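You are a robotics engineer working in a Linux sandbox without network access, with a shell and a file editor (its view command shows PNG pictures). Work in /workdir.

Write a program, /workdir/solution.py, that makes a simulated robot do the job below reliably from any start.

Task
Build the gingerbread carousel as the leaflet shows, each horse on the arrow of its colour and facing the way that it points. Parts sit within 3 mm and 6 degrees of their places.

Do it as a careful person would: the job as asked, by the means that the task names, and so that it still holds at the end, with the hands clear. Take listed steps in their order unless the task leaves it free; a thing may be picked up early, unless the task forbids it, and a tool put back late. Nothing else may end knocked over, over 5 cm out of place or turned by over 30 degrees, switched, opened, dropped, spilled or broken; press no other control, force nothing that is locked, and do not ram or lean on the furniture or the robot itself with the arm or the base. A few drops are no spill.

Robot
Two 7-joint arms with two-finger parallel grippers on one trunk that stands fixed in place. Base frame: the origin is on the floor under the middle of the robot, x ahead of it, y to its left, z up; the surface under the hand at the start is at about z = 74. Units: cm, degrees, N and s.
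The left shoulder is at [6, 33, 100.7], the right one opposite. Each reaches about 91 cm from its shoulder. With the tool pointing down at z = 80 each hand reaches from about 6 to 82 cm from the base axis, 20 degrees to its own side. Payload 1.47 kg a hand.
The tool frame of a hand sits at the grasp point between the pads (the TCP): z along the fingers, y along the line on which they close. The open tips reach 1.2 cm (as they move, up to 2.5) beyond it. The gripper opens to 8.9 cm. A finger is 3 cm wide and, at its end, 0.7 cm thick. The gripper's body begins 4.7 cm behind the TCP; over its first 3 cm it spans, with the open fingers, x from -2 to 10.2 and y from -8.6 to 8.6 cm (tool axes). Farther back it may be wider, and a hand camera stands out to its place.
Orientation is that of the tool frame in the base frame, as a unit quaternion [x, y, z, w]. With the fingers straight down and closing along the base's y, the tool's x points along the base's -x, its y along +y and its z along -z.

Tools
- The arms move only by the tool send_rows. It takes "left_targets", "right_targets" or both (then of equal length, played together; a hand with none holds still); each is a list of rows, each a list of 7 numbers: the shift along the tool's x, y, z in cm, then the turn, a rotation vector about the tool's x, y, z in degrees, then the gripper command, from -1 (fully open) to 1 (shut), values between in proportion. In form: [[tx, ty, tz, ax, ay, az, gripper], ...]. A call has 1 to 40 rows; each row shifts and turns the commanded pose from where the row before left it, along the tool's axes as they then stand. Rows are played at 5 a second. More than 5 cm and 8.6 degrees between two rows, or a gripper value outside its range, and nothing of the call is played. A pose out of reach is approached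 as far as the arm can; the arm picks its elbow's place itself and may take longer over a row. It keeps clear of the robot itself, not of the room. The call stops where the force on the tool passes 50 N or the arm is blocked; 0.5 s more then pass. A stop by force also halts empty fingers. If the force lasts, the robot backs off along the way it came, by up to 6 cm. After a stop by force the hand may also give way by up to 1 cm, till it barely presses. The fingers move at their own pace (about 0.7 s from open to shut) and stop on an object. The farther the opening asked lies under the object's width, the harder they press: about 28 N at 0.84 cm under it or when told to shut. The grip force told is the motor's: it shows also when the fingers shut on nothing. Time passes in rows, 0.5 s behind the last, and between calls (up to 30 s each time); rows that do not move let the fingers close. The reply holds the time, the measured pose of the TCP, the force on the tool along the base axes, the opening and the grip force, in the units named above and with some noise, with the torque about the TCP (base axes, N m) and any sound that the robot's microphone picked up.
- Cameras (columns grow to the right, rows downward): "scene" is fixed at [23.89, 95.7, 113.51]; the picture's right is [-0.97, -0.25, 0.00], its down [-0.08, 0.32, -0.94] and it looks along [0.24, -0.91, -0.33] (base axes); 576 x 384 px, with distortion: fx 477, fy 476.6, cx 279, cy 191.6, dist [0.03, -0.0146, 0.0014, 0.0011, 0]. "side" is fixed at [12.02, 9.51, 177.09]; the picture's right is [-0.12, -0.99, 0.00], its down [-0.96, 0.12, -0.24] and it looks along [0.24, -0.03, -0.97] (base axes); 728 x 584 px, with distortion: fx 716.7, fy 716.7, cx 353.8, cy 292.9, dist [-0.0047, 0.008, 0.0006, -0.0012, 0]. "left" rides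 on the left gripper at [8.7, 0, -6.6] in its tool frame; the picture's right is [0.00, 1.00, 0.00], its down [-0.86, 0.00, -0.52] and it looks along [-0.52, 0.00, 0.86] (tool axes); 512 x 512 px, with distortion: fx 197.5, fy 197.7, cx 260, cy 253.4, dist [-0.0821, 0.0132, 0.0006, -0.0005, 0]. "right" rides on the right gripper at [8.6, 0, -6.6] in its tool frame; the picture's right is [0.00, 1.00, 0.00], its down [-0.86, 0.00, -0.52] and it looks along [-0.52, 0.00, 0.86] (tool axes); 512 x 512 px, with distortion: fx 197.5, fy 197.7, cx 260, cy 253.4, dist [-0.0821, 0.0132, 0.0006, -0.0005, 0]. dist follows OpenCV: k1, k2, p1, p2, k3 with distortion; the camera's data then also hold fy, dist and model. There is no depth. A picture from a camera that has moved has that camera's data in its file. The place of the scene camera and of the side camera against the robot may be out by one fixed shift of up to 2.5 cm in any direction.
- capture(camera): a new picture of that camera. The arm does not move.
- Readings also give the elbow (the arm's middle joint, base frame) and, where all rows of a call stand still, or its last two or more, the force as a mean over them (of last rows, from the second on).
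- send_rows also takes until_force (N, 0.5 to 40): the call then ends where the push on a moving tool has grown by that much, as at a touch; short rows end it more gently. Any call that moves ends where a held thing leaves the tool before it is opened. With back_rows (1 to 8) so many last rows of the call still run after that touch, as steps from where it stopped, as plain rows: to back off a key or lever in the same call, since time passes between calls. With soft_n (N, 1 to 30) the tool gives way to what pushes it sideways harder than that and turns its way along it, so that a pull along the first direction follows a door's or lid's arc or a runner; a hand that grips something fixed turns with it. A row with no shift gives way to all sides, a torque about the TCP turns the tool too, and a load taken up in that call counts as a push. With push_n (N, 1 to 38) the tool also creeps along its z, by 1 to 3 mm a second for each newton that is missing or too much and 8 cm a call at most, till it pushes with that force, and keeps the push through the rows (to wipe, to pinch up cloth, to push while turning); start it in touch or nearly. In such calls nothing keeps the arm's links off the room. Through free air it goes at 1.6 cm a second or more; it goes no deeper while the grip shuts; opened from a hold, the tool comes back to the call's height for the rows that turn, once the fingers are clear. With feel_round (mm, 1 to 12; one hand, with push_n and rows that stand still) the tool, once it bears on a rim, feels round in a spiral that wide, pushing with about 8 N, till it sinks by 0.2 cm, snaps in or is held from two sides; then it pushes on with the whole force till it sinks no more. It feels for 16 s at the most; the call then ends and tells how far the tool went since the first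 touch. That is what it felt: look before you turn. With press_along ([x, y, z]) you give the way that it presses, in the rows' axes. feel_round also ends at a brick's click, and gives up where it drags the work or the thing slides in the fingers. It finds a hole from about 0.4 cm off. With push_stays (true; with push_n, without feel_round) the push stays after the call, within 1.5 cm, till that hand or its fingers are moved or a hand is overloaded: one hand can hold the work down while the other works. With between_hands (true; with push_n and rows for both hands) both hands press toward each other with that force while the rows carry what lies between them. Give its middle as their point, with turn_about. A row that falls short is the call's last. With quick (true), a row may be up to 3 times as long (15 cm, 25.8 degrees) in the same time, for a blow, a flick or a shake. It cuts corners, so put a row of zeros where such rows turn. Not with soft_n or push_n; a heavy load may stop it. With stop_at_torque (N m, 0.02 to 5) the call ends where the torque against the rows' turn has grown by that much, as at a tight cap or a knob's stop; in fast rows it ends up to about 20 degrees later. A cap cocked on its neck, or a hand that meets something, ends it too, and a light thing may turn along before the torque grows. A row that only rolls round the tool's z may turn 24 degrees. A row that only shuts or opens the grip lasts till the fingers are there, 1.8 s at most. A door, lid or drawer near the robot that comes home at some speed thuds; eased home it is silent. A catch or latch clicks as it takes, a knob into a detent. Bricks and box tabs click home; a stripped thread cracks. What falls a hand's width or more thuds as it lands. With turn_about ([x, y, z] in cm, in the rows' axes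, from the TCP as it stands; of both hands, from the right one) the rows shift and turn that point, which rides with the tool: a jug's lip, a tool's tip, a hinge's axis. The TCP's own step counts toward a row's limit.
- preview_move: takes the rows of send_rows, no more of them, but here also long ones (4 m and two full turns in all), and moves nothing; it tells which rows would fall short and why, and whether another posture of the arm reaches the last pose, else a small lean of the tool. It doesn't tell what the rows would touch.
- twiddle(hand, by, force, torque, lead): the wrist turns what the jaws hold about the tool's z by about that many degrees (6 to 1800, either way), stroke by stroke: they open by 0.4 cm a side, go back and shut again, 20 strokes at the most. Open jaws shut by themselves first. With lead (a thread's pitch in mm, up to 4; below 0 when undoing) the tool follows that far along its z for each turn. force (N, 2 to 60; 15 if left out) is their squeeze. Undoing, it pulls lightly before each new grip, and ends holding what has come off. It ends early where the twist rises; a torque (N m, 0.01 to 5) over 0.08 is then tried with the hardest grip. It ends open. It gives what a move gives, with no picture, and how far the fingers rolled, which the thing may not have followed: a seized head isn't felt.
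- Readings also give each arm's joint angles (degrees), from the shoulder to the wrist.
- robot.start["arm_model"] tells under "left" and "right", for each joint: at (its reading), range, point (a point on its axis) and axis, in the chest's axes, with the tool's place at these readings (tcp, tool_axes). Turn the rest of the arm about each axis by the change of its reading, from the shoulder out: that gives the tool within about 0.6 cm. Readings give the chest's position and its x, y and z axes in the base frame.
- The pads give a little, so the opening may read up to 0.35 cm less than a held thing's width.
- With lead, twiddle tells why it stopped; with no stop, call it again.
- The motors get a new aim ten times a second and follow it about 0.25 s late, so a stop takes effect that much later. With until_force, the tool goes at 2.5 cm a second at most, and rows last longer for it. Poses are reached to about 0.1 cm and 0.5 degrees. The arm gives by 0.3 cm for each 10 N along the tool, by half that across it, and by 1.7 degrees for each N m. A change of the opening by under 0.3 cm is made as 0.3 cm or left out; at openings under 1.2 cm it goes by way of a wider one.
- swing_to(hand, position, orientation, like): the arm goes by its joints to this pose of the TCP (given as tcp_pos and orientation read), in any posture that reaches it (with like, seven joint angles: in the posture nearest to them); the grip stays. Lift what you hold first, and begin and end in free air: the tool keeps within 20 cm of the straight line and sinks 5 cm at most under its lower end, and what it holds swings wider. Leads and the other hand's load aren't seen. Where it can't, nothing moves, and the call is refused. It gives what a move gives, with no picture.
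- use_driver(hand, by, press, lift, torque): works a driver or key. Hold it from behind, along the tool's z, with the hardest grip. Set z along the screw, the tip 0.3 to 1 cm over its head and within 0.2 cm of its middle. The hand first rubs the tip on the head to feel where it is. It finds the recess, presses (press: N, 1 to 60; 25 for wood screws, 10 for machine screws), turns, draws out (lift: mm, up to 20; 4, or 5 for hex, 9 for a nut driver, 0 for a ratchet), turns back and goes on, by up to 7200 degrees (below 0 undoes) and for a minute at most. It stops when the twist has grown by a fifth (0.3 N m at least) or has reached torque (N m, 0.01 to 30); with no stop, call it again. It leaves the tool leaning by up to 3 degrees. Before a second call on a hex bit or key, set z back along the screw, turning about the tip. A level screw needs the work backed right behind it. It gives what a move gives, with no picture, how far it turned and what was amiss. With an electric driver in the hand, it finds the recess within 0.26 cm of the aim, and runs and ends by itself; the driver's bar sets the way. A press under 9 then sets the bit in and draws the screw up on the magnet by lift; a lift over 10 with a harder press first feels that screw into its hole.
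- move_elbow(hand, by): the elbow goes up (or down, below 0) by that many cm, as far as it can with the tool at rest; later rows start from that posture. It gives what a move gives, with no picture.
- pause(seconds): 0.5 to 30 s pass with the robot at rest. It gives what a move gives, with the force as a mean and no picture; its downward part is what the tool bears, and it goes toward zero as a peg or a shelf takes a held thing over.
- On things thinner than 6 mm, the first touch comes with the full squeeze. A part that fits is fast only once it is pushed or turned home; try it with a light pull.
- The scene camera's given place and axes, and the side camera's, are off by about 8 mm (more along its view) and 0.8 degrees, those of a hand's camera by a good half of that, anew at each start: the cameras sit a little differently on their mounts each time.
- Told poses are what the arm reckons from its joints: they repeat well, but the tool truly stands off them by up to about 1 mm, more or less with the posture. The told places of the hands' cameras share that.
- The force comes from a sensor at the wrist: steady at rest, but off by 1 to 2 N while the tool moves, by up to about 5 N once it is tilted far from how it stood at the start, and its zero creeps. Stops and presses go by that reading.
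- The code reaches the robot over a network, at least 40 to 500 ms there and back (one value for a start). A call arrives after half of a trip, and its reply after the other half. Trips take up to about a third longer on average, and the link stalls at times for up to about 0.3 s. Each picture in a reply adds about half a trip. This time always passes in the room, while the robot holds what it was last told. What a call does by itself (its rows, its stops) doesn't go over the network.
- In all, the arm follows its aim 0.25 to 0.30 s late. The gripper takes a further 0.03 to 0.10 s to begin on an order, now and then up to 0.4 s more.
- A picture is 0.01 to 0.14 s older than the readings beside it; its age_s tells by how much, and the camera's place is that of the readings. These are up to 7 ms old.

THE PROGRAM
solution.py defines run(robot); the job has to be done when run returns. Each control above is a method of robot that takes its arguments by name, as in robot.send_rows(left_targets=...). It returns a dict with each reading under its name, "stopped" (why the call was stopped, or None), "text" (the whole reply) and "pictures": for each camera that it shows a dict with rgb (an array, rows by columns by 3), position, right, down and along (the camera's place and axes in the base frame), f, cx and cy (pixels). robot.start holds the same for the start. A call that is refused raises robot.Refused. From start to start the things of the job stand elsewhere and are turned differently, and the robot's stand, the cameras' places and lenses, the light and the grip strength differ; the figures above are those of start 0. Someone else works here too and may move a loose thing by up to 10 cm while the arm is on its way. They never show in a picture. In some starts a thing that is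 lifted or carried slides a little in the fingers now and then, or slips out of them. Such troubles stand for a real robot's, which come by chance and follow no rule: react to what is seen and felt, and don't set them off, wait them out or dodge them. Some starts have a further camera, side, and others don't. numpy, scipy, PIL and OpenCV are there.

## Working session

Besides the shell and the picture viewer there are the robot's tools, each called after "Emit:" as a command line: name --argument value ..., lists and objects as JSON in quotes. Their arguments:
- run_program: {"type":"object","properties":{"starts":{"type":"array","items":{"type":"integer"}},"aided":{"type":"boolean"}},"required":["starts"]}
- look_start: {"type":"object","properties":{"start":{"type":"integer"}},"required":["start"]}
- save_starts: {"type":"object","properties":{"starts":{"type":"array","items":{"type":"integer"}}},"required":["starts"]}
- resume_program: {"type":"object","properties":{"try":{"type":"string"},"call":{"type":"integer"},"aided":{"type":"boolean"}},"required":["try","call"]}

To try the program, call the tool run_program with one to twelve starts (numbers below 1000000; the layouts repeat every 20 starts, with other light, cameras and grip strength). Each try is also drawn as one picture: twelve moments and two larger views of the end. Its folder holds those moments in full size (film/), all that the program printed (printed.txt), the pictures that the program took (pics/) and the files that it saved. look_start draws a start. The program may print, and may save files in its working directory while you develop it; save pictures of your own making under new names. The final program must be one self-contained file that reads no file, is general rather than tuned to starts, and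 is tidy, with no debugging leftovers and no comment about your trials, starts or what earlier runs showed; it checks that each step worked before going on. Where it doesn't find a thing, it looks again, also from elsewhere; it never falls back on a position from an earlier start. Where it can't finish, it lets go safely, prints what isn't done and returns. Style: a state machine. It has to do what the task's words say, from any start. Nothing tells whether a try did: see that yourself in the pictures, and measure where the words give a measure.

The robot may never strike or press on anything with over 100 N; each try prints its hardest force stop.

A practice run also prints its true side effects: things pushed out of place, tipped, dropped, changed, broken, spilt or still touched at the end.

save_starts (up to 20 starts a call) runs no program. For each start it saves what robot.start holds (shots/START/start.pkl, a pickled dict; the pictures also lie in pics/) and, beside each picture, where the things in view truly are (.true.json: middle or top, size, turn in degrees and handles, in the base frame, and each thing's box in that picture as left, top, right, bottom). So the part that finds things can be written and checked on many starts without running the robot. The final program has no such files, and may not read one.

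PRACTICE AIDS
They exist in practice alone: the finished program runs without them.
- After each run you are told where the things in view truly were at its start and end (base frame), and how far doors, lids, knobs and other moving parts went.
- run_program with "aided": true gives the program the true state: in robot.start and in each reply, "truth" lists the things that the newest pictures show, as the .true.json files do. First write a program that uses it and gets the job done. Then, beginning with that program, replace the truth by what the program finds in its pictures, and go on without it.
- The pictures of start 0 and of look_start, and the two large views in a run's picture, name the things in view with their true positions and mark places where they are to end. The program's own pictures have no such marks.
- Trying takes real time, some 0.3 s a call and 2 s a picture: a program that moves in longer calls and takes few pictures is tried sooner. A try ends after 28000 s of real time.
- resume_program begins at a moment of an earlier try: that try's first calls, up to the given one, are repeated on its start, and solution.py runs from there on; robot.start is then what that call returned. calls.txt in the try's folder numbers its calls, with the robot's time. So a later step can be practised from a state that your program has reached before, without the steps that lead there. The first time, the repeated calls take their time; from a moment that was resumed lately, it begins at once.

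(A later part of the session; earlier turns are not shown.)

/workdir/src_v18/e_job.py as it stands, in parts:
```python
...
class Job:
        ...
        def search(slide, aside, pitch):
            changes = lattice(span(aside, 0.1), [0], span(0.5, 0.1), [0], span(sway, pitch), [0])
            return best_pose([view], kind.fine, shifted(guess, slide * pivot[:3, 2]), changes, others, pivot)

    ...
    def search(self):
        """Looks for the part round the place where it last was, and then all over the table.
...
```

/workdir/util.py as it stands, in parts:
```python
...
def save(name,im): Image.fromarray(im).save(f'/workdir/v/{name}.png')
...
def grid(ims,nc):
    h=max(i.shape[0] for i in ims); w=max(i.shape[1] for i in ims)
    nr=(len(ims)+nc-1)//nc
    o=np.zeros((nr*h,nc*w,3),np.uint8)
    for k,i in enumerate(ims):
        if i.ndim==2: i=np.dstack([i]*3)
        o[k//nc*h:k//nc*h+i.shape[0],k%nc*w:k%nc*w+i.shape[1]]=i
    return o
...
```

View /workdir/runs/052_start142/film.png

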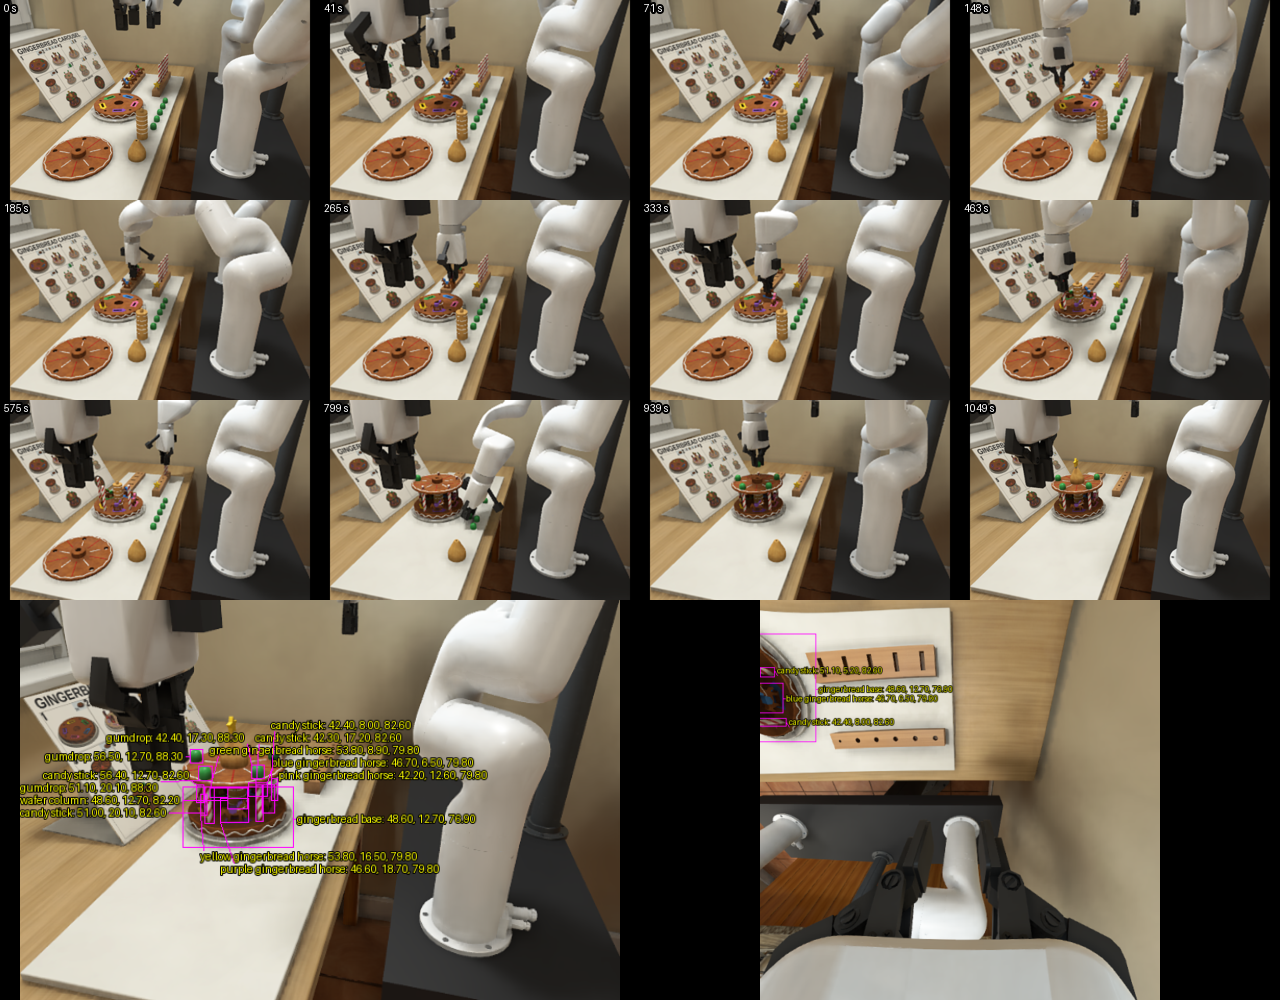

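```bash
cd /workdir && python - <<'E'
import glob,re,os,numpy as np,cv2
from PIL import Image
from util import save,grid
ims=[]
for d in sorted(glob.glob('runs/052_*')):
    L=[l.split() for l in open(d+'/calls.txt')]
    c=''.join({'swing_to':'S','capture':'c','send_rows':'.'}.get(l[3],'?') for l in L)
    start=re.search(r'S+c\.+c\.{4,}',c).start()
    segs=[(m.start()+start,m.group()) for m in re.finditer(r'S+[^S]*',c[start:])]
    full=[s for s in segs if re.fullmatch(r'S+c\.+c\.{4,}(c\.+){3,}',s[1])]
    odd=[s for s in segs[:-1] if s not in full]
    print(d[-3:],'full cycles',len(full),'odd',odd)
    pics=sorted(glob.glob(d+'/pics/*.png')); pics=[p for p in pics if not os.path.basename(p).startswith('000')]
    caps=[i for i,x in enumerate(c) if x=='c']
    if len(pics)!=len(caps): print('  pics',len(pics),len(caps))
    for at,s in odd:
        for i,p in zip(caps,pics):
            if at<=i<at+len(s):
                im=cv2.resize(np.array(Image.open(p).convert('RGB')),(300,300),interpolation=cv2.INTER_AREA); cv2.putText(im,f'{d[-3:]} c{i+1}',(3,18),0,.6,(255,0,0),2); ims.append(im)
print(len(ims)); save('odd',grid(ims[:20],5))
E
```

```text
141 full cycles 19 odd []
142 full cycles 19 odd [(356, 'Sc..c.'), (362, 'Sc')]
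143 full cycles 19 odd []
144 full cycles 19 odd []
145 full cycles 19 odd [(398, 'Sc..c.'), (404, 'Sc')]
146 full cycles 19 odd []
147 full cycles 19 odd []
148 full cycles 19 odd [(409, 'Sc..c....................')]
149 full cycles 19 odd []
150 full cycles 19 odd []
8
```

View /workdir/v/odd.png

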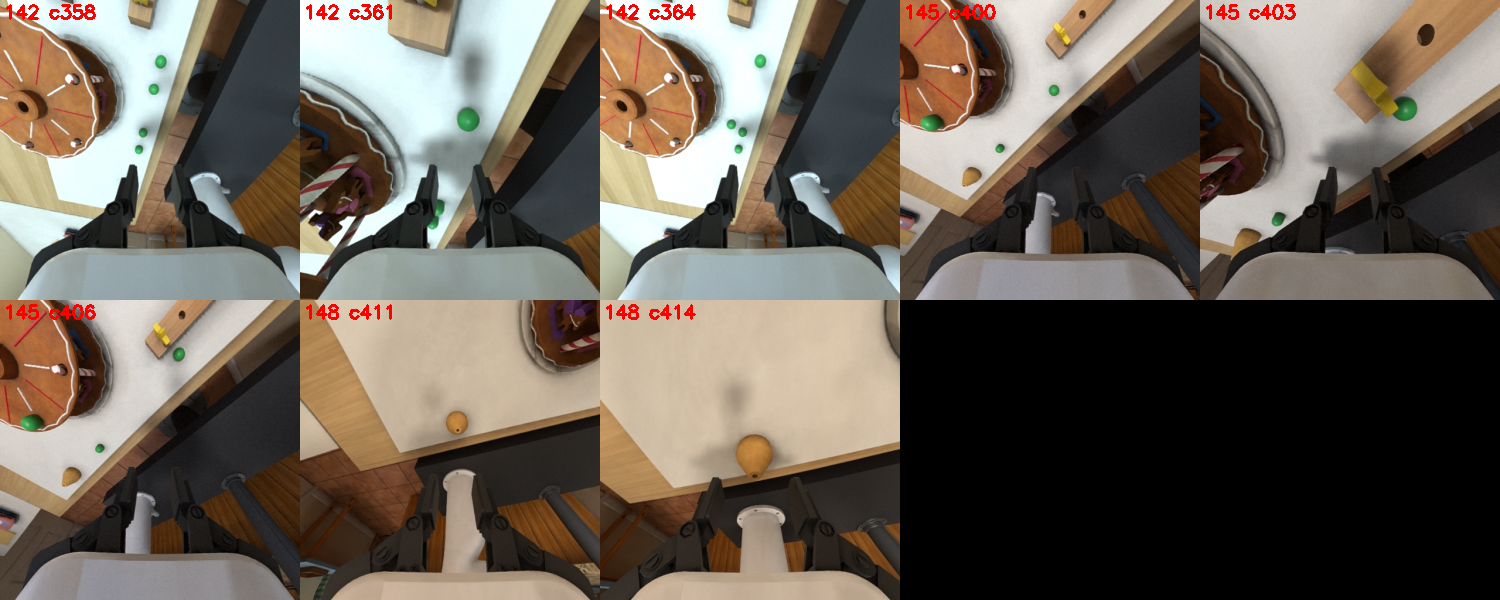

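```bash
cd /workdir && cmp solution.py runs/052_start150/solution.py && cmp solution.py final_candidate_3.py && echo "same as tested"; grep -nE "open\(|pickle|truth|imread|imwrite|np\.load|np\.save|TODO|debug|start [0-9]|trial" solution.py; grep -nE "^(import|from) |print\(" solution.py; tail -22 solution.py
```

```text
same as tested
7:from collections import namedtuple
9:import cv2
10:import numpy as np
11:from scipy.ndimage import gaussian_filter1d, map_coordinates
12:from scipy.optimize import least_squares
13:from scipy.spatial import ConvexHull
14:from scipy.spatial.transform import Rotation
1055:                print('Stopped:', reason)
1335:            print('The carousel is built.')
1573:        print(f'The {self.part.kind.name} has left the fingers.')
1758:        print('Not done:', ', '.join(part.kind.name for part in self.parts if not part.placed) or 'the carousel')
def list_parts(colours):
    """The parts in the leaflet's order."""
    seats = [(horse_kind(colour), raised(slot, -1.6)) for colour, slot in zip(colours, SLOTS)]
    seats += [(KINDS['column'], pose((0, 0, -1.6)))] + [(KINDS['stick'], raised(HOLES[k], -1.6)) for k in (1, 2, 0, 3, 4)]
    seats += [(KINDS['roof'], pose((0, 0, 8.0)))] + [(KINDS['gumdrop'], raised(hole, 8.85)) for hole in HOLES]
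    seats += [(KINDS['cone'], pose((0, 0, 8.85))), (KINDS['star'], upright((0, 0, 12.85), 90))]
    return [Part(kind, seat) for kind, seat in seats]


def calibration_stations(arm, base):
    """Poses of the tool from which its camera sees the base from different sides and distances."""
    inward, heading, stations = unit((arm.shoulder - base)[:3, 3] * [1, 1, 0]), arm.heading(base), []
    for yaw, pitch, roll, back, height in ((120, 0, 0, 6, 26.6), (50, 0, 25, 6, 26.6), (0, -12, 0, 12, 29.6),
                                           (-50, 0, -25, 6, 26.6), (-160, 25, 0, 0, 26.6)):
        tool = pointing_down((0, 0, 0), heading + arm.sign * yaw, pitch, -arm.sign * roll)
        sight = apply(tool, (-0.25, 0, 0.97))
        stations.append(shifted(tool, base[:3, 3] + sight * height / sight[2] - apply(tool, CAMERA) + back * inward))
    return stations + [pointing_down(base[:3, 3] + (0, 0, 8), heading + arm.sign * yaw) @ pose((-2, 0, 0)) for yaw in (-110, 50)]


def run(robot):
    Job(robot).run()
```

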